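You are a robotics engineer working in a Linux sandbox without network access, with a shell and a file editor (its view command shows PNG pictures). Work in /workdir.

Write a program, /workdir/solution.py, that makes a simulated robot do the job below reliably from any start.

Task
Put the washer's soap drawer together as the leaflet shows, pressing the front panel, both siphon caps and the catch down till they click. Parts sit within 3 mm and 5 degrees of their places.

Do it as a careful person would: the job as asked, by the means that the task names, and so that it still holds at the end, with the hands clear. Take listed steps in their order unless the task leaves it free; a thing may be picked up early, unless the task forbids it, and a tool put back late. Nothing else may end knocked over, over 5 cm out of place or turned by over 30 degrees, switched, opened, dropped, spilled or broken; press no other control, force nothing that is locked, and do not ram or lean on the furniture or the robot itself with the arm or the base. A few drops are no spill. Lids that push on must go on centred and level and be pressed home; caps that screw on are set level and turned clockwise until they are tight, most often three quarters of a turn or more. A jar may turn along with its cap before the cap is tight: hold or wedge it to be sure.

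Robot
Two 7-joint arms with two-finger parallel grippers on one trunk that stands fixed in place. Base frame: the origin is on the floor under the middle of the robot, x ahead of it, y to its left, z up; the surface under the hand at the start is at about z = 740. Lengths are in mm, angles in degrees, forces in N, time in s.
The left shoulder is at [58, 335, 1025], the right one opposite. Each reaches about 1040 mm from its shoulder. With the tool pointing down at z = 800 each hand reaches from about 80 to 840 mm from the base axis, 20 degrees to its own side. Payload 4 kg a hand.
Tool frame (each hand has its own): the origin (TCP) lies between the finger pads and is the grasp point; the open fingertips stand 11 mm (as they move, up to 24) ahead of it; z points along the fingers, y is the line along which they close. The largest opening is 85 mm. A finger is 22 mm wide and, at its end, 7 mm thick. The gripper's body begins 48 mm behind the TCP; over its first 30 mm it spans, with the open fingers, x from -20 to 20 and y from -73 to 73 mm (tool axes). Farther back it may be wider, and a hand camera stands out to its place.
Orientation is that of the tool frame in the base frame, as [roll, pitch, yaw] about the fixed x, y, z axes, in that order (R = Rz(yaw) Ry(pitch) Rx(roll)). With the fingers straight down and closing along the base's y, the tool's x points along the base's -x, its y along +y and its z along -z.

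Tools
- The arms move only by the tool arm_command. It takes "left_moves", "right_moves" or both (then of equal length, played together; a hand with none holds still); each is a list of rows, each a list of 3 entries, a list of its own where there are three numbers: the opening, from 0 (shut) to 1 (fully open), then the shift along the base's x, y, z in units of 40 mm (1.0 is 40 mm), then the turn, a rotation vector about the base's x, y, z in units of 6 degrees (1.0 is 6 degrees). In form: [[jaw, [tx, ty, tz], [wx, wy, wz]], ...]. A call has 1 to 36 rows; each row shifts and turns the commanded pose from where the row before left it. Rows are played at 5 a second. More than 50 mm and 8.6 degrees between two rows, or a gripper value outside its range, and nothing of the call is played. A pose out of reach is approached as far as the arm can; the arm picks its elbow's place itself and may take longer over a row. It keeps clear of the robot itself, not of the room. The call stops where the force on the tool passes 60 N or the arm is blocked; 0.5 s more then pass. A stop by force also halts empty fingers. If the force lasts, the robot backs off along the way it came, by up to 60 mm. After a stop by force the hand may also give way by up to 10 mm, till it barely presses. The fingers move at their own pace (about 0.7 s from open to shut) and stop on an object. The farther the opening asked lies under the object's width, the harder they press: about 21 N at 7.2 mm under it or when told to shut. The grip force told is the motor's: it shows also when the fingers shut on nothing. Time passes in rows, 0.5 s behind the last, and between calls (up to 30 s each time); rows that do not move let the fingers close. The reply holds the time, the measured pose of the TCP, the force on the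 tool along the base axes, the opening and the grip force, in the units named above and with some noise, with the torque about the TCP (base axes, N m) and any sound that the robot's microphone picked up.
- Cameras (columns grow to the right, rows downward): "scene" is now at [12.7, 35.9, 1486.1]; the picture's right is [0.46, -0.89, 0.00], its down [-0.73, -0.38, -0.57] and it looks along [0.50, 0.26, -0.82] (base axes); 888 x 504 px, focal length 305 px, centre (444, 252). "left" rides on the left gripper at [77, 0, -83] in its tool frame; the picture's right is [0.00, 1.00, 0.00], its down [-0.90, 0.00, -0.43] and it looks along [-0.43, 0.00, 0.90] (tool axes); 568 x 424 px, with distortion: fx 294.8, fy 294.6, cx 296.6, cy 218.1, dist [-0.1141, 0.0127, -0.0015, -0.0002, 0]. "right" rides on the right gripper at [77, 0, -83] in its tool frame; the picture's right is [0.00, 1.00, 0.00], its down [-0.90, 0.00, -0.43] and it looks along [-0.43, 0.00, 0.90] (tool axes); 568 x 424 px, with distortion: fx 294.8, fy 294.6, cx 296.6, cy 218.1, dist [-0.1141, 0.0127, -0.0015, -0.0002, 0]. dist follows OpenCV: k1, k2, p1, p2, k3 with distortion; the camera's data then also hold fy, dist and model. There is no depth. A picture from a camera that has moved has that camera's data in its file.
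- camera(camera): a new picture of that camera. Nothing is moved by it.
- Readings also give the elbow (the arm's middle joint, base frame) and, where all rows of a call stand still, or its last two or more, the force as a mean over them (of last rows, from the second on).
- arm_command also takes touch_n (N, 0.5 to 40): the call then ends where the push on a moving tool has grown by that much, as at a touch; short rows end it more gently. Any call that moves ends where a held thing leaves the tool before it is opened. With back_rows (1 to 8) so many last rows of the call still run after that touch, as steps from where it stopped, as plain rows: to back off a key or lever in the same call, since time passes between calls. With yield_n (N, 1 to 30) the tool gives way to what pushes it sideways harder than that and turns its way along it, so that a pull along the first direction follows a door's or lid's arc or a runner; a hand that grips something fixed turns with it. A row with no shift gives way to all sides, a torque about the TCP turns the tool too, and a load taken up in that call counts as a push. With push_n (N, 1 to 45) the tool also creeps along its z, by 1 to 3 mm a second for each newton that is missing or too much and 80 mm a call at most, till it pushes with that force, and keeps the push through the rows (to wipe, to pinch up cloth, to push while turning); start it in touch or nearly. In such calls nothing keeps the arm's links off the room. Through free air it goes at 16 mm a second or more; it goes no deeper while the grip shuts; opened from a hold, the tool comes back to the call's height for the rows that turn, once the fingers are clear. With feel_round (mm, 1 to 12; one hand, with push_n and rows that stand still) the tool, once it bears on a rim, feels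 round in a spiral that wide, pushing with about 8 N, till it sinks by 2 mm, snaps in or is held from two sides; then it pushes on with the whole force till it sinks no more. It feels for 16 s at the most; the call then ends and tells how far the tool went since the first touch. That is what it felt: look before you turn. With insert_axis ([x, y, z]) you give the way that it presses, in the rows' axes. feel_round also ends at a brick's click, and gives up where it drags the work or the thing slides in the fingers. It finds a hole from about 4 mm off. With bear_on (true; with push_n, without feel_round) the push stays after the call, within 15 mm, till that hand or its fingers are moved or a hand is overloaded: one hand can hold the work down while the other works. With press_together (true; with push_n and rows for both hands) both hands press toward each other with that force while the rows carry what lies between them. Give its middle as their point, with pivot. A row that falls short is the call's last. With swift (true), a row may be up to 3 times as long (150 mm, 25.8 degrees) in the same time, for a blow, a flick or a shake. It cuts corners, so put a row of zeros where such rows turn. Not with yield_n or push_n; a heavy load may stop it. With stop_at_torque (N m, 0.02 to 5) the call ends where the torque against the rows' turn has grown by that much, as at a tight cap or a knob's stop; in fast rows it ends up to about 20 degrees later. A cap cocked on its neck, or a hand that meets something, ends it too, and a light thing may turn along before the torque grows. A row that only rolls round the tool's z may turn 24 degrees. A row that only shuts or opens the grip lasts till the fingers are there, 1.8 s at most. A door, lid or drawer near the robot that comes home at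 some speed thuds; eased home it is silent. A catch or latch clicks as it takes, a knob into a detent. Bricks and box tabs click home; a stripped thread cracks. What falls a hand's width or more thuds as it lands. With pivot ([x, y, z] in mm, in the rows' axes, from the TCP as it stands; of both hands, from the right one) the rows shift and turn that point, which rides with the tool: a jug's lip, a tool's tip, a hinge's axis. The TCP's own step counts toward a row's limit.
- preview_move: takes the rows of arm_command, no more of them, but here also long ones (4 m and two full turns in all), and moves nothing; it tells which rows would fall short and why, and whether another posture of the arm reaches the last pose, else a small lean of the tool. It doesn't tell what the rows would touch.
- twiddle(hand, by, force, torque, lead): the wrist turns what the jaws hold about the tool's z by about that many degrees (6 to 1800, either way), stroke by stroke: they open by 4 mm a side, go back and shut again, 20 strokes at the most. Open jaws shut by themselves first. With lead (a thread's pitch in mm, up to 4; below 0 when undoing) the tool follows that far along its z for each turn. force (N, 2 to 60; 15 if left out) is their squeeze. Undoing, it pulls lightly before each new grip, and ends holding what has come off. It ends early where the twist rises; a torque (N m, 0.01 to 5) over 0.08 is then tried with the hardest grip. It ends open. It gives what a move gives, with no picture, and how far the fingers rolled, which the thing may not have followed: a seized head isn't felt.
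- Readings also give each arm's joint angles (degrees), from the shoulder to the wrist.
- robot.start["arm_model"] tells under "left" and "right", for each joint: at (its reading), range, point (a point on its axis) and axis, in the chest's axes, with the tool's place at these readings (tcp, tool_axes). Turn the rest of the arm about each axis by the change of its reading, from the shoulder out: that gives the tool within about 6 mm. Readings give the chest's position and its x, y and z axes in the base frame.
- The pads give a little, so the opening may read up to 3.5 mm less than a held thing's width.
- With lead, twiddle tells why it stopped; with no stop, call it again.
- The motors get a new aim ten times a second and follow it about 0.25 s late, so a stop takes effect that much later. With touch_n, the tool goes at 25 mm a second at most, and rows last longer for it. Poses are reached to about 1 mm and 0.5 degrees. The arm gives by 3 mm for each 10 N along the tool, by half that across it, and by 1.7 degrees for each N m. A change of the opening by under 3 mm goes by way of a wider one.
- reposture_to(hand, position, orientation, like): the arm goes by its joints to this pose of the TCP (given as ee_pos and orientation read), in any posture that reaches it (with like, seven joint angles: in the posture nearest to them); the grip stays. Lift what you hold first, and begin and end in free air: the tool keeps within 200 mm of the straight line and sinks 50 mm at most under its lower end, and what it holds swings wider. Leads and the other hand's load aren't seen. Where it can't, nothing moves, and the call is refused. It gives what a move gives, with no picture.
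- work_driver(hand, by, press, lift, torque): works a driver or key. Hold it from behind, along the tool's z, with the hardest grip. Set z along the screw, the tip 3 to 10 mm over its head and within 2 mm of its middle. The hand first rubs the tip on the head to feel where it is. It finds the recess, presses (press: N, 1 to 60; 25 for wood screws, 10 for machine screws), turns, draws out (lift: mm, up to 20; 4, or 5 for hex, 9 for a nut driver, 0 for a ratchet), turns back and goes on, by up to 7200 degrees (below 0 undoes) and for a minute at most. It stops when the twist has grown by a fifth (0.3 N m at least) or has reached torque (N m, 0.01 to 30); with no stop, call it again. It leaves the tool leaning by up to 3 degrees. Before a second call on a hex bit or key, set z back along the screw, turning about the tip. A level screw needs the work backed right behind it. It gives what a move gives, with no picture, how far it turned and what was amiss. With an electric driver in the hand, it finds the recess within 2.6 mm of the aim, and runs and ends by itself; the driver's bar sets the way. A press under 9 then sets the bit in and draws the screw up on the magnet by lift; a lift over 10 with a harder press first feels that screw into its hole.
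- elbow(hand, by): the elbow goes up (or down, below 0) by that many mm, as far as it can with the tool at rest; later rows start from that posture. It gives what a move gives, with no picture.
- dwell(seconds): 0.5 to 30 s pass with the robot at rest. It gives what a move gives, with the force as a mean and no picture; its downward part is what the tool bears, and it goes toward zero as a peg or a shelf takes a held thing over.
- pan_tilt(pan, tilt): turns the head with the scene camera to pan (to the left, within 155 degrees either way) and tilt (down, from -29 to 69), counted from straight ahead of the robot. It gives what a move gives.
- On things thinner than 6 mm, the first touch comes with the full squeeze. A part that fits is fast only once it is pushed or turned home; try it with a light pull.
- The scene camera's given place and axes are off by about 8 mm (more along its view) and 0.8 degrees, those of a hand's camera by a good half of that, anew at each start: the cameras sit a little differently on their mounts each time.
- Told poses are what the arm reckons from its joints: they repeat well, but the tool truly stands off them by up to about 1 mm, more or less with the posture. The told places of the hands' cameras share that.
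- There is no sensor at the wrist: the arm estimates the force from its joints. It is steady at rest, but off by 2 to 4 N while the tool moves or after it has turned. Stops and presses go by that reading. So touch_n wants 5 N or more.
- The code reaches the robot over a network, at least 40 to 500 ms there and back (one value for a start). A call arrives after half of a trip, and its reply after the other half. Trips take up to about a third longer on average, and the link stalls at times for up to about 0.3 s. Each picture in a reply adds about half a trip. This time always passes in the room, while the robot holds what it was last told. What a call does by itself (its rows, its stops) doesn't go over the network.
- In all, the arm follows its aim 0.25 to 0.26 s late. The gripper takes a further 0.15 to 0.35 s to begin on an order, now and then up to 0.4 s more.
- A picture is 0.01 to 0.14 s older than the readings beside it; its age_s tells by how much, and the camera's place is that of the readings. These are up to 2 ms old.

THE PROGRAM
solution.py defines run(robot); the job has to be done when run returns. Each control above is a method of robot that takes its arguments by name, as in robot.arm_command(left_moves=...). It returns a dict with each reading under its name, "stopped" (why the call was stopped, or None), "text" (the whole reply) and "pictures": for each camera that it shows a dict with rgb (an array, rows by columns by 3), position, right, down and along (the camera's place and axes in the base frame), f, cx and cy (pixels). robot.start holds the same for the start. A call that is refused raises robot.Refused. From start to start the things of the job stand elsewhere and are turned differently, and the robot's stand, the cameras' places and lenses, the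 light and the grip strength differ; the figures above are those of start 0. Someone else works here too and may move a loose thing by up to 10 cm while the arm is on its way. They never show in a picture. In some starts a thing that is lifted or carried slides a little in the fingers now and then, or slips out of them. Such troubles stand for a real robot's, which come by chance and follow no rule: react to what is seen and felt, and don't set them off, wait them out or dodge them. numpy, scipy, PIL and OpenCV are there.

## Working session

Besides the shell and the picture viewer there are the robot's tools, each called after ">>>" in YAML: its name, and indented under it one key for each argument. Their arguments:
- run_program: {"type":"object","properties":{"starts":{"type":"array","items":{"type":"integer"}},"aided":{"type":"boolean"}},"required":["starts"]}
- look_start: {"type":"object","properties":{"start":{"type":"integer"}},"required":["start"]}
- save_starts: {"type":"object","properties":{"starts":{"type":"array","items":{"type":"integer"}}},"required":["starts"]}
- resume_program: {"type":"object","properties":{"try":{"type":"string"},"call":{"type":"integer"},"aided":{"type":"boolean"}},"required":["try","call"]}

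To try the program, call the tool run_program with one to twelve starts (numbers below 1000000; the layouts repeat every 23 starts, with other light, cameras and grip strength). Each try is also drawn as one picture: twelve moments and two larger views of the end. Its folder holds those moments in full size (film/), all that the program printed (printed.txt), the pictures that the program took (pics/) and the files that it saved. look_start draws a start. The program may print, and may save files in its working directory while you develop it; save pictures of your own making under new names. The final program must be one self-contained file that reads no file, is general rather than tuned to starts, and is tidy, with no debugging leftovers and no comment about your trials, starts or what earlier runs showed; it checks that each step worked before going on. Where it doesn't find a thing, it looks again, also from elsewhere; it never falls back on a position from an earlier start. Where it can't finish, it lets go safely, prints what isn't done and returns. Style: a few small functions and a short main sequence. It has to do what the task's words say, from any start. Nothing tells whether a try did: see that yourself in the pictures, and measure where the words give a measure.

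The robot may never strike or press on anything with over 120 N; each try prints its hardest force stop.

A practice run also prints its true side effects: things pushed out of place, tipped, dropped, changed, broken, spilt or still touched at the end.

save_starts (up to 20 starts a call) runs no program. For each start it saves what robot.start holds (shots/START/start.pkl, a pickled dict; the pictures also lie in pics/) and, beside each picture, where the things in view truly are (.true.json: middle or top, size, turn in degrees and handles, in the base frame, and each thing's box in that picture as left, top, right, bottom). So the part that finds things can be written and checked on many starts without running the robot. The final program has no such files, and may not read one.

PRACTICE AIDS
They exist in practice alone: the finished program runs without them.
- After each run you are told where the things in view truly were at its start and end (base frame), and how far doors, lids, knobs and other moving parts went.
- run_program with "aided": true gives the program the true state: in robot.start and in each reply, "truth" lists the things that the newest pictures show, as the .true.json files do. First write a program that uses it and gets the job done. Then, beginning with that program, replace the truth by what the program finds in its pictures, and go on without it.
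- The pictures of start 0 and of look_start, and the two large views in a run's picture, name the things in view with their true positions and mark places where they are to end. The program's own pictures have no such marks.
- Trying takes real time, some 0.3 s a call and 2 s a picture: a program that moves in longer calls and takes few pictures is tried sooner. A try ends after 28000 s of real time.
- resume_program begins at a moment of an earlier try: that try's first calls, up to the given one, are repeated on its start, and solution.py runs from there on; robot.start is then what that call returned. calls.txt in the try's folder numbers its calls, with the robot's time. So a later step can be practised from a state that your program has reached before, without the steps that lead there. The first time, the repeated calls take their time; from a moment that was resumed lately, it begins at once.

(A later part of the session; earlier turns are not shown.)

```bash
cd /workdir && ls && wc -l src/*.py dev.py && cat build.sh && cat src/p1*.py
```

```text
build.sh
col.py
core.py
dev.py
dry.py
e1.py
e2.py
e3.py
e4.py
lg.sh
lib0.py
log.txt
m1.py
m2.py
m3.py
meas.py
mont.py
off.py
pics
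runs
shots
side.py
solution.py
src
src_v1
start0
t1.py
t10.py
t11.py
t12.py
t13.py
t14.py
t15.py
t16.py
t17.py
t18.py
t19.py
t2.py
t3.py
t4.py
t5.py
t6.py
t7.py
t8.py
t9.py
v
vw.py
x1.pkl
  219 src/p1_shapes.py
  128 src/p2_things.py
  338 src/p3_see.py
   93 src/p4_arms.py
  177 src/p5_plan.py
  401 src/p6_steps.py
   78 dev.py
 1434 total
#!/bin/bash
# usage: build.sh [extra dev files]
cat src/p*.py "$@" > solution.py
cat src/p*.py > core.py
"""Puts the washer's soap drawer together in the leaflet's order.

Every part is found by fitting a model of its edges to the pictures of the hand cameras. Before a part
goes in, it and the drawer body are measured in one and the same picture. Lengths are in mm.
"""
import itertools
from collections import Counter, namedtuple
from contextlib import suppress
from functools import cache, cached_property

import cv2
import numpy as np
from scipy.optimize import differential_evolution, least_squares, minimize
from scipy.spatial.transform import Rotation

TABLE = 740.0
RIM = 56.0
DOWN = np.diag([-1.0, 1.0, -1.0, 1.0])


# ---------------------------------------------------------------- poses (4 x 4 matrices)

def shift(x=0.0, y=0.0, z=0.0):
    pose = np.eye(4)
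    pose[:3, 3] = x, y, z
    return pose


def turn(x=0.0, y=0.0, z=0.0):
    """A rotation by this rotation vector, in degrees."""
    pose = np.eye(4)
    pose[:3, :3] = cv2.Rodrigues(np.radians([x, y, z]))[0]
    return pose


def twist(d):
    return shift(*d[3:]) @ turn(*d[:3])


def untwist(pose):
    return np.r_[Rotation.from_matrix(pose[:3, :3]).as_rotvec(degrees=True), pose[:3, 3]]


def inv(pose):
    return np.linalg.inv(pose)


def carry(pose, points):
    return np.asarray(points, float) @ pose[:3, :3].T + pose[:3, 3]


def yaw_of(pose):
    return np.degrees(np.arctan2(pose[1, 0] - pose[0, 1], pose[0, 0] + pose[1, 1]))


def lean_of(pose):
    return np.degrees(np.arccos(np.clip(pose[2, 2], -1, 1)))


def level(pose):
    return shift(*pose[:2, 3], TABLE) @ turn(z=yaw_of(pose))


def wrap(angle):
    return (angle + 180) % 360 - 180


# ---------------------------------------------------------------- shapes

def both_x(*boxes):
    return [b for x0, x1, *rest in boxes for b in ([x0, x1, *rest], [-x1, -x0, *rest])]


def both_y(*boxes):
    return [b for x0, x1, y0, y1, *rest in boxes for b in ([x0, x1, y0, y1, *rest], [x0, x1, -y1, -y0, *rest])]


def box_corners(boxes):
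    return boxes[:, list(itertools.product((0, 1), (2, 3), (4, 5)))]


def box_distance(boxes, points):
    """The distance from each point to the nearest box, below 0 inside."""
    out = np.maximum(boxes[:, 0::2] - points[:, None], points[:, None] - boxes[:, 1::2])
    return (np.linalg.norm(np.maximum(out, 0), axis=2) + np.minimum(out.max(2), 0)).min(1)


def box_hides(boxes, points, eye, beyond=False):
    """Whether a box lies on the ray from the eye to each point (or also beyond the point)."""
    ray = eye - points
    ray = np.where(abs(ray) < 1e-6, 1e-6, ray)[:, None]
    a = (boxes[:, 0::2] + 0.1 - points[:, None]) / ray
    b = (boxes[:, 1::2] - 0.1 - points[:, None]) / ray
    enter, leave = np.minimum(a, b).max(2), np.maximum(a, b).min(2)
    return ((leave > enter) & (enter < 1) & (beyond | (leave > 0))).any(1)


def box_edges(boxes, spacing):
    """Points along all edges of the boxes, and the axis that each edge runs along."""
    points, axes = [], []
    for box, axis in itertools.product(boxes, range(3)):
        spans = list(box.reshape(3, 2))
        low, high = spans[axis]
        count = max(1, round((high - low) / spacing))
        spans[axis] = low + (np.arange(count) + 0.5) * (high - low) / count
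        points += itertools.product(*spans)
        axes += [axis] * (4 * count)
    return np.reshape(points, (-1, 3)), np.array(axes, int)


class Shape:
    """A union of boxes (x0, x1, y0, y1, z0, z1) and upright cylinders (x, y, radius, z0, z1)."""

    def __init__(self, boxes=(), cylinders=(), plain=(), spacing=2.0):
        """Plain boxes take up room, but their edges are too faint to be measured."""
        boxes = np.array(boxes, float).reshape(-1, 6)
        self.cylinders = cylinders
        self.boxes = np.vstack([boxes, np.reshape(plain, (-1, 6))])
        self.solids = np.vstack([self.boxes] + [[x - r, x + r, y - r, y + r, z0, z1] for x, y, r, z0, z1 in cylinders])
        self.hulls = list(box_corners(self.boxes))
        for x, y, r, z0, z1 in cylinders:
            angles = np.linspace(0, 2 * np.pi, 16, endpoint=False)
            self.hulls.append(np.array([(x + r * np.cos(a), y + r * np.sin(a), z) for a in angles for z in (z0, z1)]))
        self.corners = np.vstack(self.hulls)
        self.middle = (self.corners.min(0) + self.corners.max(0)) / 2
        self.radius = np.linalg.norm(self.corners - self.middle, axis=1).max()
        self.creases = self.find_creases(boxes, spacing)
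        self.skin = box_edges(self.solids, 2 * spacing)[0]

    def find_creases(self, boxes, spacing):
        """Points on the outer edges of the boxes, and the normals of the two faces that meet there."""
        if not len(boxes):
            return np.zeros((3, 0, 3))
        points, axes = box_edges(boxes, spacing)
        along, u, v = (np.eye(3)[(axes + k) % 3] for k in range(3))
        quarters = np.array(list(itertools.product((-1, 1), repeat=2)))
        filled = np.transpose([box_distance(self.boxes, points + 0.2 * (a * u + b * v) + 0.01 * along) < 0
                               for a, b in quarters])
        keep = np.flatnonzero(filled.sum(1) == 1)
        cells = np.c_[np.where(along, points / spacing, points * 2), axes][keep].round()
        outward = -quarters[filled.argmax(1)]
        creases = np.array([points, u * outward[:, :1], v * outward[:, 1:]])
        return creases[:, keep[np.unique(cells, axis=0, return_index=True)[1]]]

    def edges(self, eye):
        """Points on the edges seen from the eye, the edges' directions, and the way into the shape where
        an edge hides what lies behind it (zero where both of its faces show)."""
        creases = [self.creases]
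        for x, y, r, z0, z1 in self.cylinders:
            angles = np.linspace(-np.pi, np.pi, int(3 * r), endpoint=False)
            radial = np.c_[np.cos(angles), np.sin(angles), 0 * angles]
            creases += [np.array([(r - 0.2) * radial + [x, y, z], radial, 0 * radial + [0, 0, up]])
                        for z, up in ((z0, -1), (z1, 1))]
            facing = np.arctan2(eye[1] - y, eye[0] - x)
            half = np.arccos(min(1.0, r / np.hypot(eye[0] - x, eye[1] - y)))
            for a in (facing - half, facing + half)[:2 if half > 0.5 else 0]:
                point, *faces = [np.array([np.cos(a + d), np.sin(a + d), 0]) for d in (0, -np.pi / 4, np.pi / 4)]
                creases += [np.array([r * point + [x, y, z], *faces])[:, None] for z in np.arange(z0 + 2, z1 - 1, 2)]
        points, first, second = np.concatenate(creases, 1)
        showing = sum(((eye - points) * face).sum(1) > 0 for face in (first, second))
        seen = (showing > 0) & ~box_hides(self.boxes, points, eye)
        return points[seen], np.cross(first, second)[seen], (-(first + second) * (showing == 1)[:, None])[seen]


def body_shape():
    """Origin under the middle; the front flange is at -y and the long compartment at -x."""
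    walls = [[-91.8, 91.8, -99.9, -97.2, 0, RIM], [-83.9, 83.9, 97.2, 99.9, 0, RIM],
             [-28.9, 28.9, 21.1, 23.9, 0, RIM], [26.1, 83.9, 0.1, 2.9, 0, RIM],
             *both_x([81.2, 83.9, -99.9, 99.9, 0, RIM], [26.1, 28.9, -99.9, 99.9, 0, RIM])]
    boss = [[-11, 11, 46, 78, 0, 61.8], [-14.9, 14.9, 42.1, 81.9, 0, 45.8]]
    ribs = [[x, x + 4, y + dy, y + dy + 3, 0, 54] for x in (-81, -33) for y in (-30, 65) for dy in (-5.5, 2.5)]
    ledges = [*both_x([22, 26, -97, 21, 44, 48]), [29, 33, 3, 97, 44, 48], [77, 81, 3, 97, 44, 48],
              [29, 33, -97, 0, 30, 34], [77, 81, -97, 0, 30, 34]]
    return Shape(walls + boss, [(0, -38, 5.3, 3, 38.3), (55, 50, 5.3, 3, 38.3)],
                 ribs + ledges + [[-83.9, 83.9, -99.9, 99.9, 0, 3]], spacing=3.0)


def panel_shape():
    """The printed face is at -y; the channels for the body's flange are at +y."""
    return Shape([[-99.8, 99.8, -12.9, 2.6, 0, 65.8], [-99.8, 99.8, -12.9, 7.8, RIM, 65.8],
                  *both_x([93.2, 99.8, -12.9, 12.7, 0, 65.8], [85.5, 99.8, 9.1, 12.7, 0, 65.8])], spacing=3.0)


def grille_shape(length):
    end = length / 2 - 0.6
    return Shape([*both_x([16.6, 25.1, -end, end, 0, 7.4]), *both_y([-25.1, 25.1, end - 8.9, end, 0, 7.4]),
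                  [-25.1, 25.1, -17.5, 17.5, 0, 7.4], [-2.8, 2.8, -14.6, 14.6, 0, 25.8]])


def sieve_shape():
    return Shape([*both_x([22.7, 24.8, -47.1, 47.1, 0, 27.8]), *both_y([-24.8, 24.8, 45, 47.1, 0, 27.8]),
                  [-24.8, 24.8, -2, 2, 0, 27.8], [-14.7, 14.7, -2, 2, 0, 43.9]],
                 plain=[[-24.8, 24.8, -47.1, 47.1, 0, 3]])


def plate_shape(teeth):
    """A plate with a tab on top, and teeth of that length at its foot."""
    return Shape([[-24.8, 24.8, -1.8, 1.8, teeth, 49.8], [-12.5, 12.5, -1.8, 1.8, teeth, 69.8]]
                 + [[x - 2.8, x + 2.8, -1.8, 1.8, 0.6, 49.8] for x in range(-22, 23, 11) if teeth])


def leaflet_shape():
    """A folded sheet that stands on its foot at y = 0 and leans back toward +y."""
    return Shape([[-210, 210, 0.51 * z, 193 - 0.22 * z, z, z + 19] for z in range(0, 265, 19)], spacing=10.0)


def finger_reach(width):
    """How far the fingertips stand ahead of the TCP at this opening."""
    return np.sqrt(57.15 ** 2 - (width / 2 - 4.9) ** 2) - 32.9


def hand_boxes(width):
    """The fingers, their links, the palm, the camera and the wrist, in the tool frame."""
    y, tip = width / 2, finger_reach(width)
    fingers = both_y([-11, 11, y, y + 7.5, tip - 38, tip], [-8, 8, y + 7, y + 14, tip - 40, tip - 9],
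                     [-19, 19, y, y + 30, tip - 52, tip - 38], [-20, 20, 0.85 * y, y / 2 + 52, tip - 85, tip - 50])
    return np.array(fingers + [[-20, 20, -y / 4 - 63, y / 4 + 63, -80, -44], [-38, 38, -38, 38, -150, -80],
                               [-60, -38, -18, 18, -125, -85], [30, 70, -48, 48, -175, -145],
                               [-46, 46, -46, 46, -330, -150], [60, 98, -15, 15, -112, -76]], float)
```

```bash
cd /workdir && cat src/p2_things.py
```

```text
# ---------------------------------------------------------------- the things

GAP = 14.0
ALONG_X, ALONG_Y, ALONG_Z = [(0, 0, 90), (0, 0, 270)], [(0, 0, 0), (0, 0, 180)], [(90, 0, 0), (-90, 0, 0)]
ALL_ROUND = [(0, 0, yaw) for yaw in range(0, 360, 30)]
UPRIGHT, ON_FACE, ON_SIDE = (0, 0, 0), (90, 0, 0), (0, 90, 0)
FROM_ABOVE, ANY_WAY = range(-24, 65, 8), range(-176, 180, 8)

# How far a thing's lean and height may be off: flat on the table, in the holder, or lying on other things.
FLAT, LEANING, PERCHED = (0.05, 0.2), (1.5, 0.2), (3.0, 2.5)

# The fingers close along the thing's y as turned by each of the frames, with their pads' middles at the point.
Grip = namedtuple('Grip', 'frames width point cost tilts', defaults=(0, FROM_ABOVE))


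class Thing:
    """A thing on the table, which looks the same at each of its turns; its pose is None until it is found."""

    def __init__(self, name, colour, shape, grips=(), turns=(0, 180), pose=None):
        self.name, self.colour, self.shape, self.grips, self.turns = name, colour, shape, grips, turns
        self.pose, self.play = pose, FLAT

    def grasp(self, grip, frame, tilt):
        """The tool's pose on the thing. The fingertips end at most 9 past the point; where the thing may be
        lying, they also end short of its far sides."""
        tool = shift(*grip.point) @ turn(*frame) @ turn(y=tilt) @ DOWN
        tips, heading = carry(tool, [(-11, 0, 9), (11, 0, 9)]), np.sign(tool[:3, 2].round(2))
        ends = (heading * self.shape.corners).max(0) - 0.3
        beyond = (heading * tips).max(0) - np.minimum(heading * grip.point + 9, ends)
        back = -heading * np.maximum(beyond, 0) * ([0, 0, 1] if grip.tilts is FROM_ABOVE else 1)
        return shift(*back) @ tool @ shift(z=9 - finger_reach(grip.width))

    @cached_property
    def grasps(self):
        """Each way to hold the thing: its cost, the width, and the tool's pose on the thing."""
        return [(grip.cost, grip.width, self.grasp(grip, frame, tilt))
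                for grip in self.grips for frame in grip.frames for tilt in grip.tilts]

    def resting(self, x, y, rotation, lift=0.0):
        """The pose with the middle over this place and the lowest corner lifted so far off the table."""
        pose = rotation @ shift(*-self.shape.middle)
        return shift(x, y, TABLE + lift - carry(pose, self.shape.corners)[:, 2].min()) @ pose


class Part(Thing):
    """A thing that goes straight down, over the length of its stroke, into its seat in the body. On the way
    it keeps to one side of its play, by the nudge along y, where that makes room for a finger. The rests are
    the ways it can lie on the table; a part with a foot stands in the holder, that high over the table."""

    def __init__(self, name, colour, shape, seat, stroke, grips, rests, clicks=False, nudge=0.0, foot=0.0, **more):
        super().__init__(name, colour, shape, grips, **more)
        self.seat, self.stroke, self.rests, self.clicks = shift(*seat), stroke, rests, clicks
        self.nudge, self.foot, self.seated, self.astray = nudge, foot, False, False


def make_parts():
    """The parts in the order of the leaflet's steps."""
    cap = dict(shape=Shape(cylinders=[(0, 0, 10.4, 0, 36)]), stroke=30.5, clicks=True, turns=range(0, 360, 30),
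               grips=[Grip(ALL_ROUND, 20.6, (0, 0, 28)), Grip(ALL_ROUND, 20.6, (0, 0, 26), 15, ANY_WAY),
                      Grip(ALONG_Z, 36, (0, 0, 18), 25, ANY_WAY)], rests=[UPRIGHT, ON_FACE])
    grille = dict(stroke=8, rests=[UPRIGHT], grips=[Grip(ALONG_X, 6, (0, 0, 19.5)), Grip(ALONG_Y, 30, (0, 0, 19.5), 6),
                                                    Grip(ALONG_X, 50.4, (0, 0, 5), 30, ANY_WAY)])
    plate = dict(stroke=51, foot=6, rests=[ON_FACE],
                 grips=[Grip(ALONG_X, 26, (0, 0, 65)), Grip(ALONG_Y, 4, (0, 0, 65), 6),
                        Grip(ALONG_X, 26, (0, 0, 63), 15, (-40, -32, -24, 24, 32, 40)),
                        Grip(ALONG_X, 50, (0, 0, 38), 15, ANY_WAY)])
    return [
        Part('front panel', 'white', panel_shape(), (0, -104.7, 0.8), 56, clicks=True, nudge=3.2, turns=(0,),
             grips=[Grip([(0, 0, 0)], 20.6, (-9, -2.6, 58)), Grip([(0, 0, 180)], 20.6, (9, -2.6, 58)),
                    Grip(ALONG_Z, 65.8, (0, -5, 33), 15, ANY_WAY)],
             rests=[UPRIGHT, ON_FACE, ON_SIDE, (-90, 0, 0), (0, -90, 0)]),
        Part('yellow siphon cap', 'yellow', seat=(55, 50, 8), **cap),
        Part('blue siphon cap', 'blue', seat=(0, -38, 8), **cap),
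        Part('yellow grille', 'yellow', grille_shape(93), (55, 50, 48), **grille),
        Part('blue grille', 'blue', grille_shape(117), (0, -38, 48), **grille),
        Part('powder comb', 'green', plate_shape(36), (-55, 65, 4), **plate),
        Part('liquid gate', 'teal', plate_shape(0), (-55, -30, 4), **plate),
        Part('tablet sieve', 'grey', sieve_shape(), (55, -48.5, 34), 22, rests=[UPRIGHT, ON_FACE, ON_SIDE],
             grips=[Grip(ALONG_Y, 4, (0, 0, 39.5)), Grip(ALONG_X, 30, (0, 0, 39.5), 6),
                    Grip(ALONG_X, 50, (0, 0, 14), 25, ANY_WAY)]),
        Part('release catch', 'orange', Shape([[-14.8, 14.8, -19.8, 19.8, 0, 21.6]]), (0, 62, 46), 16, clicks=True,
             grips=[Grip(ALONG_X, 30, (0, 0, 21.5)), Grip(ALONG_Y, 40, (0, 0, 21.5), 6),
                    Grip(ALONG_X, 30, (0, 0, 11), 25, ANY_WAY), Grip(ALONG_Y, 40, (0, 0, 11), 25, ANY_WAY),
                    Grip(ALONG_Z, 22, (0, 0, 11), 25, ANY_WAY)], rests=[UPRIGHT, ON_FACE, ON_SIDE])]


def make_holder(pose=None):
    return Thing('holder', 'wood', Shape([[-30, 30, -40, 40, 0, 26]]), pose=pose)


class Scene:
    def __init__(self, robot):
        self.robot, self.views, self.edge = robot, [], 0.0
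        self.arms = [Arm(robot, side) for side in ('left', 'right')]
        self.parts, self.holder = make_parts(), make_holder()
        self.body = Thing('drawer body', 'white', body_shape(), turns=(0,),
                          grips=[Grip(ALONG_X, 3, (-27.5, 0, 58.7)), Grip(ALONG_X, 3, (-82.5, 19, 51))])
        self.leaflet = Thing('leaflet', 'white', leaflet_shape())

    def others(self, *left_out):
        things = [self.body, self.holder, self.leaflet] + self.parts
        return [thing for thing in things if thing.pose is not None and thing not in left_out]

    def clutter(self, *left_out):
        """Points on the edges of all things."""
        return np.vstack([np.zeros((0, 3))] + [carry(t.pose, t.shape.skin) for t in self.others(*left_out)])

    def ceiling(self, *left_out):
        """A height that is clear of all things but the leaflet."""
        things = self.others(self.leaflet, *left_out, *(arm.load for arm in self.arms))
        return max([TABLE + 90] + [carry(t.pose, t.shape.corners)[:, 2].max() + 11 for t in things])

    def seat(self, part):
        return self.body.pose @ part.seat

    def seated(self):
        return [part for part in self.parts if part.seated]

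    def holding(self, part):
        return next((arm for arm in self.arms if arm.load is part), None)

    def place(self, thing, pose):
        """Notes a thing's pose; the seated parts go with the body."""
        thing.pose = pose
        for part in self.seated():
            part.pose = self.seat(part)
```

```bash
cd /workdir && cat src/p3_see.py
```

```text
# ---------------------------------------------------------------- pictures

CAMERA = shift(77, 0, -83) @ turn(y=-25.5) @ turn(z=90)
WOOD = (0.33, 0.37)
TINTS = {'wood': [WOOD, (0.25, 0.25), (0.35, 0.5), (0.2, 0.38)], 'white': [(0, 0)],
         'orange': [(0.62, 1.1), (0.52, 0.58), (0.47, 0.36), (0.45, 0.78)], 'yellow': [(0.14, 1.3), (0.1, 0.78)],
         'blue': [(-0.5, -0.62), (-0.15, -0.4)], 'teal': [(-0.9, -0.04), (-0.5, 0.03)], 'green': [(-0.65, 0.65), (-0.3, 0.53)]}


def tint_of(rgb):
    logs = np.log(rgb + 4)
    return logs[..., :2] - logs[..., 1:]


def sample(image, pixels):
    pixels = pixels.astype(np.float32)
    return cv2.remap(image, pixels[..., 0], pixels[..., 1], cv2.INTER_LINEAR, borderMode=cv2.BORDER_REPLICATE)


class View:
    """A picture of a hand camera, with the hand as it stood."""

    def __init__(self, arm, picture):
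        self.arm, self.tool, self.width = arm, arm.pose, arm.width
        self.rgb = picture['rgb'].astype(np.float32)
        self.size = np.array(self.rgb.shape[1::-1])
        self.lens = np.array([[picture['f'], 0, picture['cx']], [0, picture['fy'], picture['cy']], [0, 0, 1]])
        self.distortion = np.array(picture['dist'], float)

    @property
    def camera(self):
        return self.tool @ self.arm.mount

    def project(self, points, pose=np.eye(4)):
        """The pixels of points given in the frame of the pose; points out of sight land outside the picture."""
        local = carry(inv(self.camera) @ pose, points)
        x, y = local[..., 0] / np.maximum(local[..., 2], 1.0), local[..., 1] / np.maximum(local[..., 2], 1.0)
        k1, k2, p1, p2 = self.distortion[:4]
        r2 = np.minimum(x * x + y * y, 2.5)
        scale = 1 + k1 * r2 + k2 * r2 * r2 + 2 * np.clip(p1 * y + p2 * x, -0.01, 0.01)
        return np.stack([x * scale + p2 * r2, y * scale + p1 * r2], -1) * self.lens.diagonal()[:2] + self.lens[:2, 2]

    def at_height(self, pixel, z):
        flat = cv2.undistortPoints(np.array([[pixel]], float), self.lens, self.distortion).ravel()
        eye, ray = self.camera[:3, 3], self.camera[:3, :3] @ [*flat, 1]
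        return eye + ray * (z - eye[2]) / min(ray[2], -0.05)

    def frames(self, pixels):
        return (pixels > 4).all(-1) & (pixels < self.size - 5).all(-1)

    def shows(self, points, others=()):
        """Which points lie in the picture and are hidden neither by the hand nor by the other things."""
        seen, eye = self.frames(self.project(points)), self.camera[:3, 3]
        for boxes, pose in [(hand_boxes(self.width)[:8], self.tool)] + [(t.shape.solids, t.pose) for t in others]:
            back = inv(pose)
            seen[seen] = ~box_hides(boxes + [-1.2, 1.2] * 3, carry(back, points[seen]), carry(back, eye))
        return seen

    def bare(self, points):
        """Whether only the table's wood shows at these points."""
        pixels = self.project(points)
        return self.frames(pixels).all() and sample(np.float32(self.colours['wood']), pixels[None]).mean() > 0.9

    def outline(self, hulls, pose):
        """The pixels that a shape covers."""
        mask = np.zeros(self.rgb.shape[:2], np.uint8)
        pixels = (np.clip(self.project(np.vstack(hulls), pose), -3000, 3000) * 8).round().astype(np.int32)
        for part in np.split(pixels, np.cumsum([len(hull) for hull in hulls])[:-1]):
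            cv2.fillConvexPoly(mask, cv2.convexHull(part), 1, shift=3)
        return mask

    def covered(self, things):
        """The pixels that the fingers or these things cover."""
        mask = self.outline(box_corners(hand_boxes(self.width)[:8]), self.tool)
        for thing in things:
            mask |= self.outline(thing.shape.hulls, thing.pose)
        return cv2.dilate(mask, np.ones((5, 5))) > 0

    @cached_property
    def colours(self):
        """A mask for each colour, told by its tint and brightness beside those of the table's wood."""
        smooth = cv2.GaussianBlur(self.rgb, (0, 0), 0.7)
        tint, light = tint_of(smooth) - np.float32(self.arm.cast), smooth.mean(2)
        nearest = np.argmin([np.min([(tint[..., 0] - a) ** 2 + (tint[..., 1] - b) ** 2 for a, b in tints], 0)
                             for tints in TINTS.values()], 0)
        masks = {colour: nearest == i for i, colour in enumerate(TINTS)}
        light /= np.median(light[masks['wood']]) if masks['wood'].any() else 100
        return masks | {'white': masks['white'] & (light > 0.8), 'grey': masks['white'] & (light < 1.3),
                        'orange': masks['orange'] & (light > 0.55)}


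def colour_cast(views):
    """How far a camera's tints are off, from the wood that fills most of the table."""
    spots = np.array(list(itertools.product(range(420, 720, 8), range(-500, 500, 8), [TABLE])))
    tints = np.vstack([tint_of(sample(v.rgb, v.project(spots[v.shows(spots)])[None])[0]) for v in views])
    return np.median(tints[tints.sum(1) > np.percentile(tints.sum(1), 30)], 0) - WOOD


# ---------------------------------------------------------------- measuring by edges

STANDS_OUT = {'white': (0.3, 0.5, 0.9), 'yellow': (0.2, 0.8, -1), 'blue': (-0.8, -0.2, 1), 'orange': (1.2, -0.6, -0.6),
              'green': (-0.9, 1.4, -0.5), 'teal': (-1, 0.5, 0.5)}


def probe(view, thing, pose, pivot, others, reach):
    """For each edge point in sight: how its pixel moves across the edge with each of the six ways to move
    about the pivot, how sharply the picture changes there, in half pixels from -reach to reach, and whether
    the point lies on an outline."""
    eye = carry(inv(pose), view.camera[:3, 3])
    points, along, inward = thing.shape.edges(eye)
    if thing.colour != 'white':
        inward[box_hides(thing.shape.boxes, points, eye, beyond=True)] = 0
    pixels = view.project(points, pose)
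    tangent, inward = (view.project(points + 0.5 * way, pose) - pixels for way in (along, inward))
    length = np.linalg.norm(tangent, axis=1)
    keep = view.shows(carry(pose, points), others) & (length > 0.15)
    if not keep.any():
        return np.zeros((0, 6)), np.zeros((0, 4 * reach + 1)), np.zeros(0, bool)
    points, pixels, tangent = carry(inv(pivot) @ pose, points[keep]), pixels[keep], tangent[keep] / length[keep, None]
    normal = tangent[:, ::-1] * [-1, 1]
    slopes = [((view.project(points, pivot @ twist(0.01 * e)) - pixels) * normal).sum(1) / 0.01 for e in np.eye(6)]
    across = pixels[:, None] + np.arange(-reach - 0.5, reach + 0.6, 0.5)[:, None] * normal[:, None]
    profile = sum(sample(view.rgb, across + k * tangent[:, None]) for k in (-1, 0, 1)) / 3
    change, side = profile[:, 2:] - profile[:, :-2], np.sign((inward[keep] * normal).sum(1))[:, None]
    if thing.colour not in STANDS_OUT:
        return np.transpose(slopes), np.linalg.norm(change, axis=2) * np.where(side, 1.0, 0.5), side[:, 0] != 0
    change = change @ STANDS_OUT[thing.colour]
    return np.transpose(slopes), np.where(side, np.maximum(change * side, 0), 0.4 * abs(change)), side[:, 0] != 0


def best_try(slopes, worth, leeway):
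    """Of many small moves within the leeway, the one that lays the most edge points on edges."""
    rng, best = np.random.default_rng(0), np.zeros(6)
    stride = 1 + len(slopes) // 700
    slopes, worth = slopes[::stride], worth[::stride]
    for spread, count in ((1, 4000), (0.3, 800), (0.1, 300)):
        tries = np.vstack([best, best + rng.uniform(-spread, spread, (count, 6)) * leeway])
        columns = np.clip(2 * slopes @ tries.T + worth.shape[1] / 2, 0, worth.shape[1] - 1).astype(int)
        best = tries[np.take_along_axis(worth, columns, 1).sum(0).argmax()]
    return best


def nearest_edges(sharpness, reach):
    """For each edge point the offset to the likeliest edge, and how far that edge is to be trusted."""
    before, here, after = sharpness[:, :-2], sharpness[:, 1:-1], sharpness[:, 2:]
    steps = np.arange(-reach + 0.5, reach, 0.5)
    worth = ((here >= before) & (here > after)) * np.sqrt(here) * np.exp(-(steps / reach) ** 2 * 1.4)
    pick = np.arange(len(here)), worth.argmax(1)
    offset = steps[pick[1]] + 0.25 * (before - after)[pick] / np.minimum(before - 2 * here + after, -1e-6)[pick]
    trust = (worth[pick] > 0) * np.clip((here[pick] - 3) / 10, 0, 1)
    return np.where(trust > 0, offset, 0), trust


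def fit(thing, pose, views, others, leeway, pivot=None):
    """The pose that lays the thing's edges on those in the views, and the share of its outlines that then match.
    The leeway (three turns, three shifts) is how far the given pose may be off about the pivot."""
    pivot = shift(*carry(pose, thing.shape.middle)) if pivot is None else pivot
    leeway, moved, match = np.array(leeway, float), np.zeros(6), 0.0
    for reach in (20, 3, 2, 2, 2):
        now = pivot @ twist(moved)
        probes = [probe(view, thing, now @ inv(pivot) @ pose, now, others, reach) for view in views]
        slopes, sharpness, outline = (np.concatenate(column) for column in zip(*probes))
        if outline.sum() < 12:
            return pose, 0.0
        if reach == 20:
            moved = best_try(slopes, sharpness / (sharpness + 15) * np.where(outline, 1, 0.5)[:, None], leeway)
            continue
        offset, trust = nearest_edges(sharpness, reach)
        match = np.mean((trust * (abs(offset) < 0.5 + 0.3 * np.linalg.norm(slopes[:, 3:], axis=1)))[outline])
        weight = trust * np.where(outline, 2, 0.7) / (1 + (offset / (0.3 * reach)) ** 2) ** 2 * min(1, 300 / len(trust))
        step = np.linalg.solve(slopes.T @ (slopes * weight[:, None]) + np.diag(leeway ** -2.0),
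                               slopes.T @ (weight * offset) - moved / leeway ** 2)
        moved = untwist(twist(moved) @ twist(step))
    return pivot @ twist(moved) @ inv(pivot) @ pose, match


def calibrate(arm, body, views, others):
    """Corrects the camera's place on the hand, so that the body stands still on the table in all views."""
    start = body.pose

    def misfit(p, sights):
        arm.mount = CAMERA @ twist(p[:6])
        body.pose = shift(*start[:2, 3] + p[6:8], TABLE) @ turn(z=yaw_of(start) + p[8])
        gaps = [(view.project(points, body.pose) - pixels).ravel() for view, points, pixels in sights]
        return np.concatenate([gap / np.sqrt(len(gap)) for gap in gaps] + [0.1 * p[:6] / [0.5, 0.5, 0.5, 4, 4, 6]])

    for leeway in ([0.7, 0.7, 2.5, 11, 11, 12], [0.5, 0.5, 1.5, 6, 6, 6], [0.3, 0.3, 0.7, 3, 3, 3]):
        sights = []
        for view in views:
            pose, match = fit(body, body.pose, [view], others, leeway)
            points = body.shape.creases[0][::5]
            points = points[view.shows(carry(pose, points))]
            if match > 0.7 and len(points) > 100:
                sights.append((view, points, view.project(points, pose)))
        error = np.linalg.norm(misfit(least_squares(misfit, np.zeros(9), args=(sights,)).x, sights))
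    return len(sights) >= 3 and error < 0.6 * np.sqrt(len(sights))


# ---------------------------------------------------------------- finding

Found = namedtuple('Found', 'score pose play')
FLIPS = [UPRIGHT, (0, 0, 180), (180, 0, 0), (0, 180, 0)]


def rim_pattern(shape, yaw, cell):
    """The tops of the body's walls from above, as bright lines."""
    pattern = np.zeros((141, 141), np.float32)
    for hull in shape.hulls:
        if hull[:, 2].max() == RIM:
            corners = (carry(turn(z=yaw), hull)[:, 1::-1] / cell + 70) * 8
            cv2.fillConvexPoly(pattern, cv2.convexHull(corners.round().astype(np.int32)), 1, shift=3)
    return cv2.GaussianBlur(pattern, (0, 0), 1.0) - cv2.GaussianBlur(pattern, (0, 0), 3.0)


def guess_body(body, views):
    """Seeks the pattern of the body's walls in each view, redrawn as seen from straight above."""
    cell, guesses = 2.0, []
    grid = np.stack(np.meshgrid(np.arange(250, 1020, cell), np.arange(-460, 500, cell), TABLE + RIM, indexing='ij'), -1)[:, :, 0]
    patterns = {yaw: rim_pattern(body.shape, yaw, cell) for yaw in range(0, 360, 3)}
    for view in views:
        light, pixels = np.log(view.rgb[..., 2] + 10), view.project(grid)
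        plan = sample(light, pixels)
        clear = view.frames(pixels) * (1 - sample(np.float32(view.covered([])), pixels))
        ridges = np.clip(plan - cv2.medianBlur(plan, 5), 0, 0.15) * clear * sample(np.float32(view.colours['white']), pixels)
        for yaw, pattern in patterns.items():
            _, score, _, (column, row) = cv2.minMaxLoc(cv2.matchTemplate(np.float32(ridges), pattern, cv2.TM_CCORR))
            guesses.append((score, view, shift(*grid[row + 70, column + 70] - [0, 0, RIM]) @ turn(z=yaw)))
    return max(guesses, key=lambda guess: guess[0])[1:]


def find_edge(views):
    """Where the table begins: at the sharpest step from the pale floor to the wood."""
    xs, darker = np.arange(260, 520, 3.0), 0
    grid = np.stack(np.meshgrid(xs, np.arange(-550, 551, 10), TABLE, indexing='ij'), -1)[:, :, 0]
    for view in views:
        pixels = view.project(grid)
        light, seen = sample(np.log(view.rgb[..., 2] + 10), pixels), view.frames(pixels)
        darker = darker + (np.clip(light[:-2] - light[2:], 0, 0.3) * seen[:-2] * seen[2:]).sum(1)
    return xs[1 + darker.argmax()]


def find_leaflet(views, others):
    """The pose at which the sheet is white and the table in front of it and beside it is not."""
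    sheet = [(x, 0.454 * s, 0.891 * s) for x in range(-200, 201, 20) for s in (8, 25, 60, 100, 150)]
    around = [(x, y, 0) for x in range(-200, 201, 20) for y in (-8, -25)]
    around += [(x, 0.454 * s, 0.891 * s) for x in (-245, -220, 220, 245) for s in range(0, 120, 15)]
    points, signs = np.array(sheet + around), np.r_[np.ones(len(sheet)), -np.ones(len(around))]
    votes = [np.pad(np.float32(1.0 * v.colours['white'] - v.colours['wood'])[1:-1, 1:-1], 1) * ~v.covered(others) for v in views]

    def pose_of(p):
        return shift(p[0], p[1], TABLE) @ turn(z=p[2])

    def misfit(p):
        return -sum(sample(vote, view.project(points, pose_of(p))[None])[0] @ signs for view, vote in zip(views, votes))

    return pose_of(differential_evolution(misfit, [(600, 1050), (-400, 400), (-125, -55)], seed=0, polish=False).x)


def overlap(hulls, pose, sights):
    """How well the shape's outline and the patches of its colour agree, from 0 to 1."""
    both = either = 0
    for view, patch, hidden in sights:
        if view.frames(view.project(hulls[0].mean(0), pose)):
            outline = view.outline(hulls, pose)
            x, y, w, h = cv2.boundingRect(outline)
            pad = 4 + min(w, h) // 3
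            near = np.s_[max(y - pad, 0):y + h + pad, max(x - pad, 0):x + w + pad]
            outline = outline[near] > 0
            both += (outline & patch[near]).sum()
            either += (outline | patch[near]).sum() - 0.85 * (outline & hidden[near]).sum()
    return both / max(either, 1)


def sights_of(part, views, others):
    """For each view the patches of the part's colour, and the pixels where it could be hidden."""
    pale = [thing for thing in others if thing.colour in (part.colour, 'white')]
    alike = [thing for thing in pale if thing.colour == part.colour or thing.name == 'leaflet']
    for view in views:
        patch = view.colours[part.colour] & ~view.covered(alike if part.astray and part.colour != 'grey' else pale)
        yield view, patch, ~patch & (view.covered(pale) | view.colours['teal'] | view.colours['green'])


def guess_poses(scene, part, sights, hulls, rests, lifts):
    """For each patch, rest and height the likeliest (x, y, yaw, height, lean about x, lean about y)."""
    for (view, patch, _), rest, lift in itertools.product(sights, rests, lifts):
        _, _, sizes, middles = cv2.connectedComponentsWithStats(np.uint8(patch))
        height = carry(part.resting(0, 0, turn(*rest), lift), np.vstack(hulls))[:, 2].mean()
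        for area, middle in [(area, middle) for area, middle in zip(sizes[1:, 4], middles[1:]) if area > 30]:
            x, y, _ = view.at_height(middle, height)
            expected = max(1, view.outline(hulls, part.resting(x, y, turn(*rest), lift)).sum())
            if scene.edge < x < 1100 and abs(y) < 620 and 0.2 < area / expected < 4:
                yield [(rest, np.array([x, y, yaw, lift, 0, 0])) for yaw in range(0, 360, 15)]


def search(scene, part, views, rests, lifts, play, flips):
    """The pose that best explains the patches of the part's colour and then its edges."""
    others, free = scene.others(part), 6 if play is PERCHED else 3
    sights = list(sights_of(part, views, others))
    hulls = [np.maximum(hull, [-np.inf, -np.inf, 20 if play is LEANING else 0]) for hull in part.shape.hulls]

    def pose_of(rest, p, flip=UPRIGHT):
        return part.resting(p[0], p[1], turn(z=p[2]) @ turn(*p[4:]) @ turn(*rest) @ turn(*flip), abs(p[3]))

    def misfit(guess):
        return -overlap(hulls, pose_of(*guess), sights)

    def refined(guess):
        rest, p = guess
        result = minimize(lambda q: misfit((rest, np.r_[q, p[free:]])), p[:free], method='Nelder-Mead', options=dict(
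            initial_simplex=p[:free] + np.eye(free + 1, free) * 1.5 * (free + 2), xatol=0.3, fatol=0.005))
        for flip in flips:
            pose = pose_of(rest, np.r_[result.x, p[free:]], flip)
            around = others + [make_holder(level(pose))] * (play is LEANING)
            lean, height = play if play is PERCHED else FLAT
            pose, match = fit(part, pose, views, around, [2 * lean, 2 * lean, 3, 5, 5, 2 * height])
            yield Found(-result.fun * match, pose, play)

    guesses = sorted((min(turned, key=misfit) for turned in guess_poses(scene, part, sights, hulls, rests, lifts)), key=misfit)
    return best_of(found for guess in guesses[:2 + 2 * len(rests)] for found in refined(guess))


def best_of(finds):
    return max(finds, key=lambda found: found.score, default=Found(0.0, None, FLAT))


def find_standing(scene, part, views):
    return search(scene, part, views, [UPRIGHT], [part.foot], LEANING if part.foot else FLAT, FLIPS[:2])


def find_fallen(scene, part, views):
    """Seeks the part standing, lying on the table, and lying anyhow in or on other things; the plainer
    explanation wins unless another fits clearly better."""
    rests = part.rests[:3]
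    finds = [find_standing(scene, part, views), search(scene, part, views, rests, [0], FLAT, FLIPS),
             search(scene, part, views, {UPRIGHT, *rests}, [4, 30, 56], PERCHED, FLIPS)]
    return best_of(found._replace(score=found.score * bias) for found, bias in zip(finds, (1.08, 1.0, 0.9)))
```

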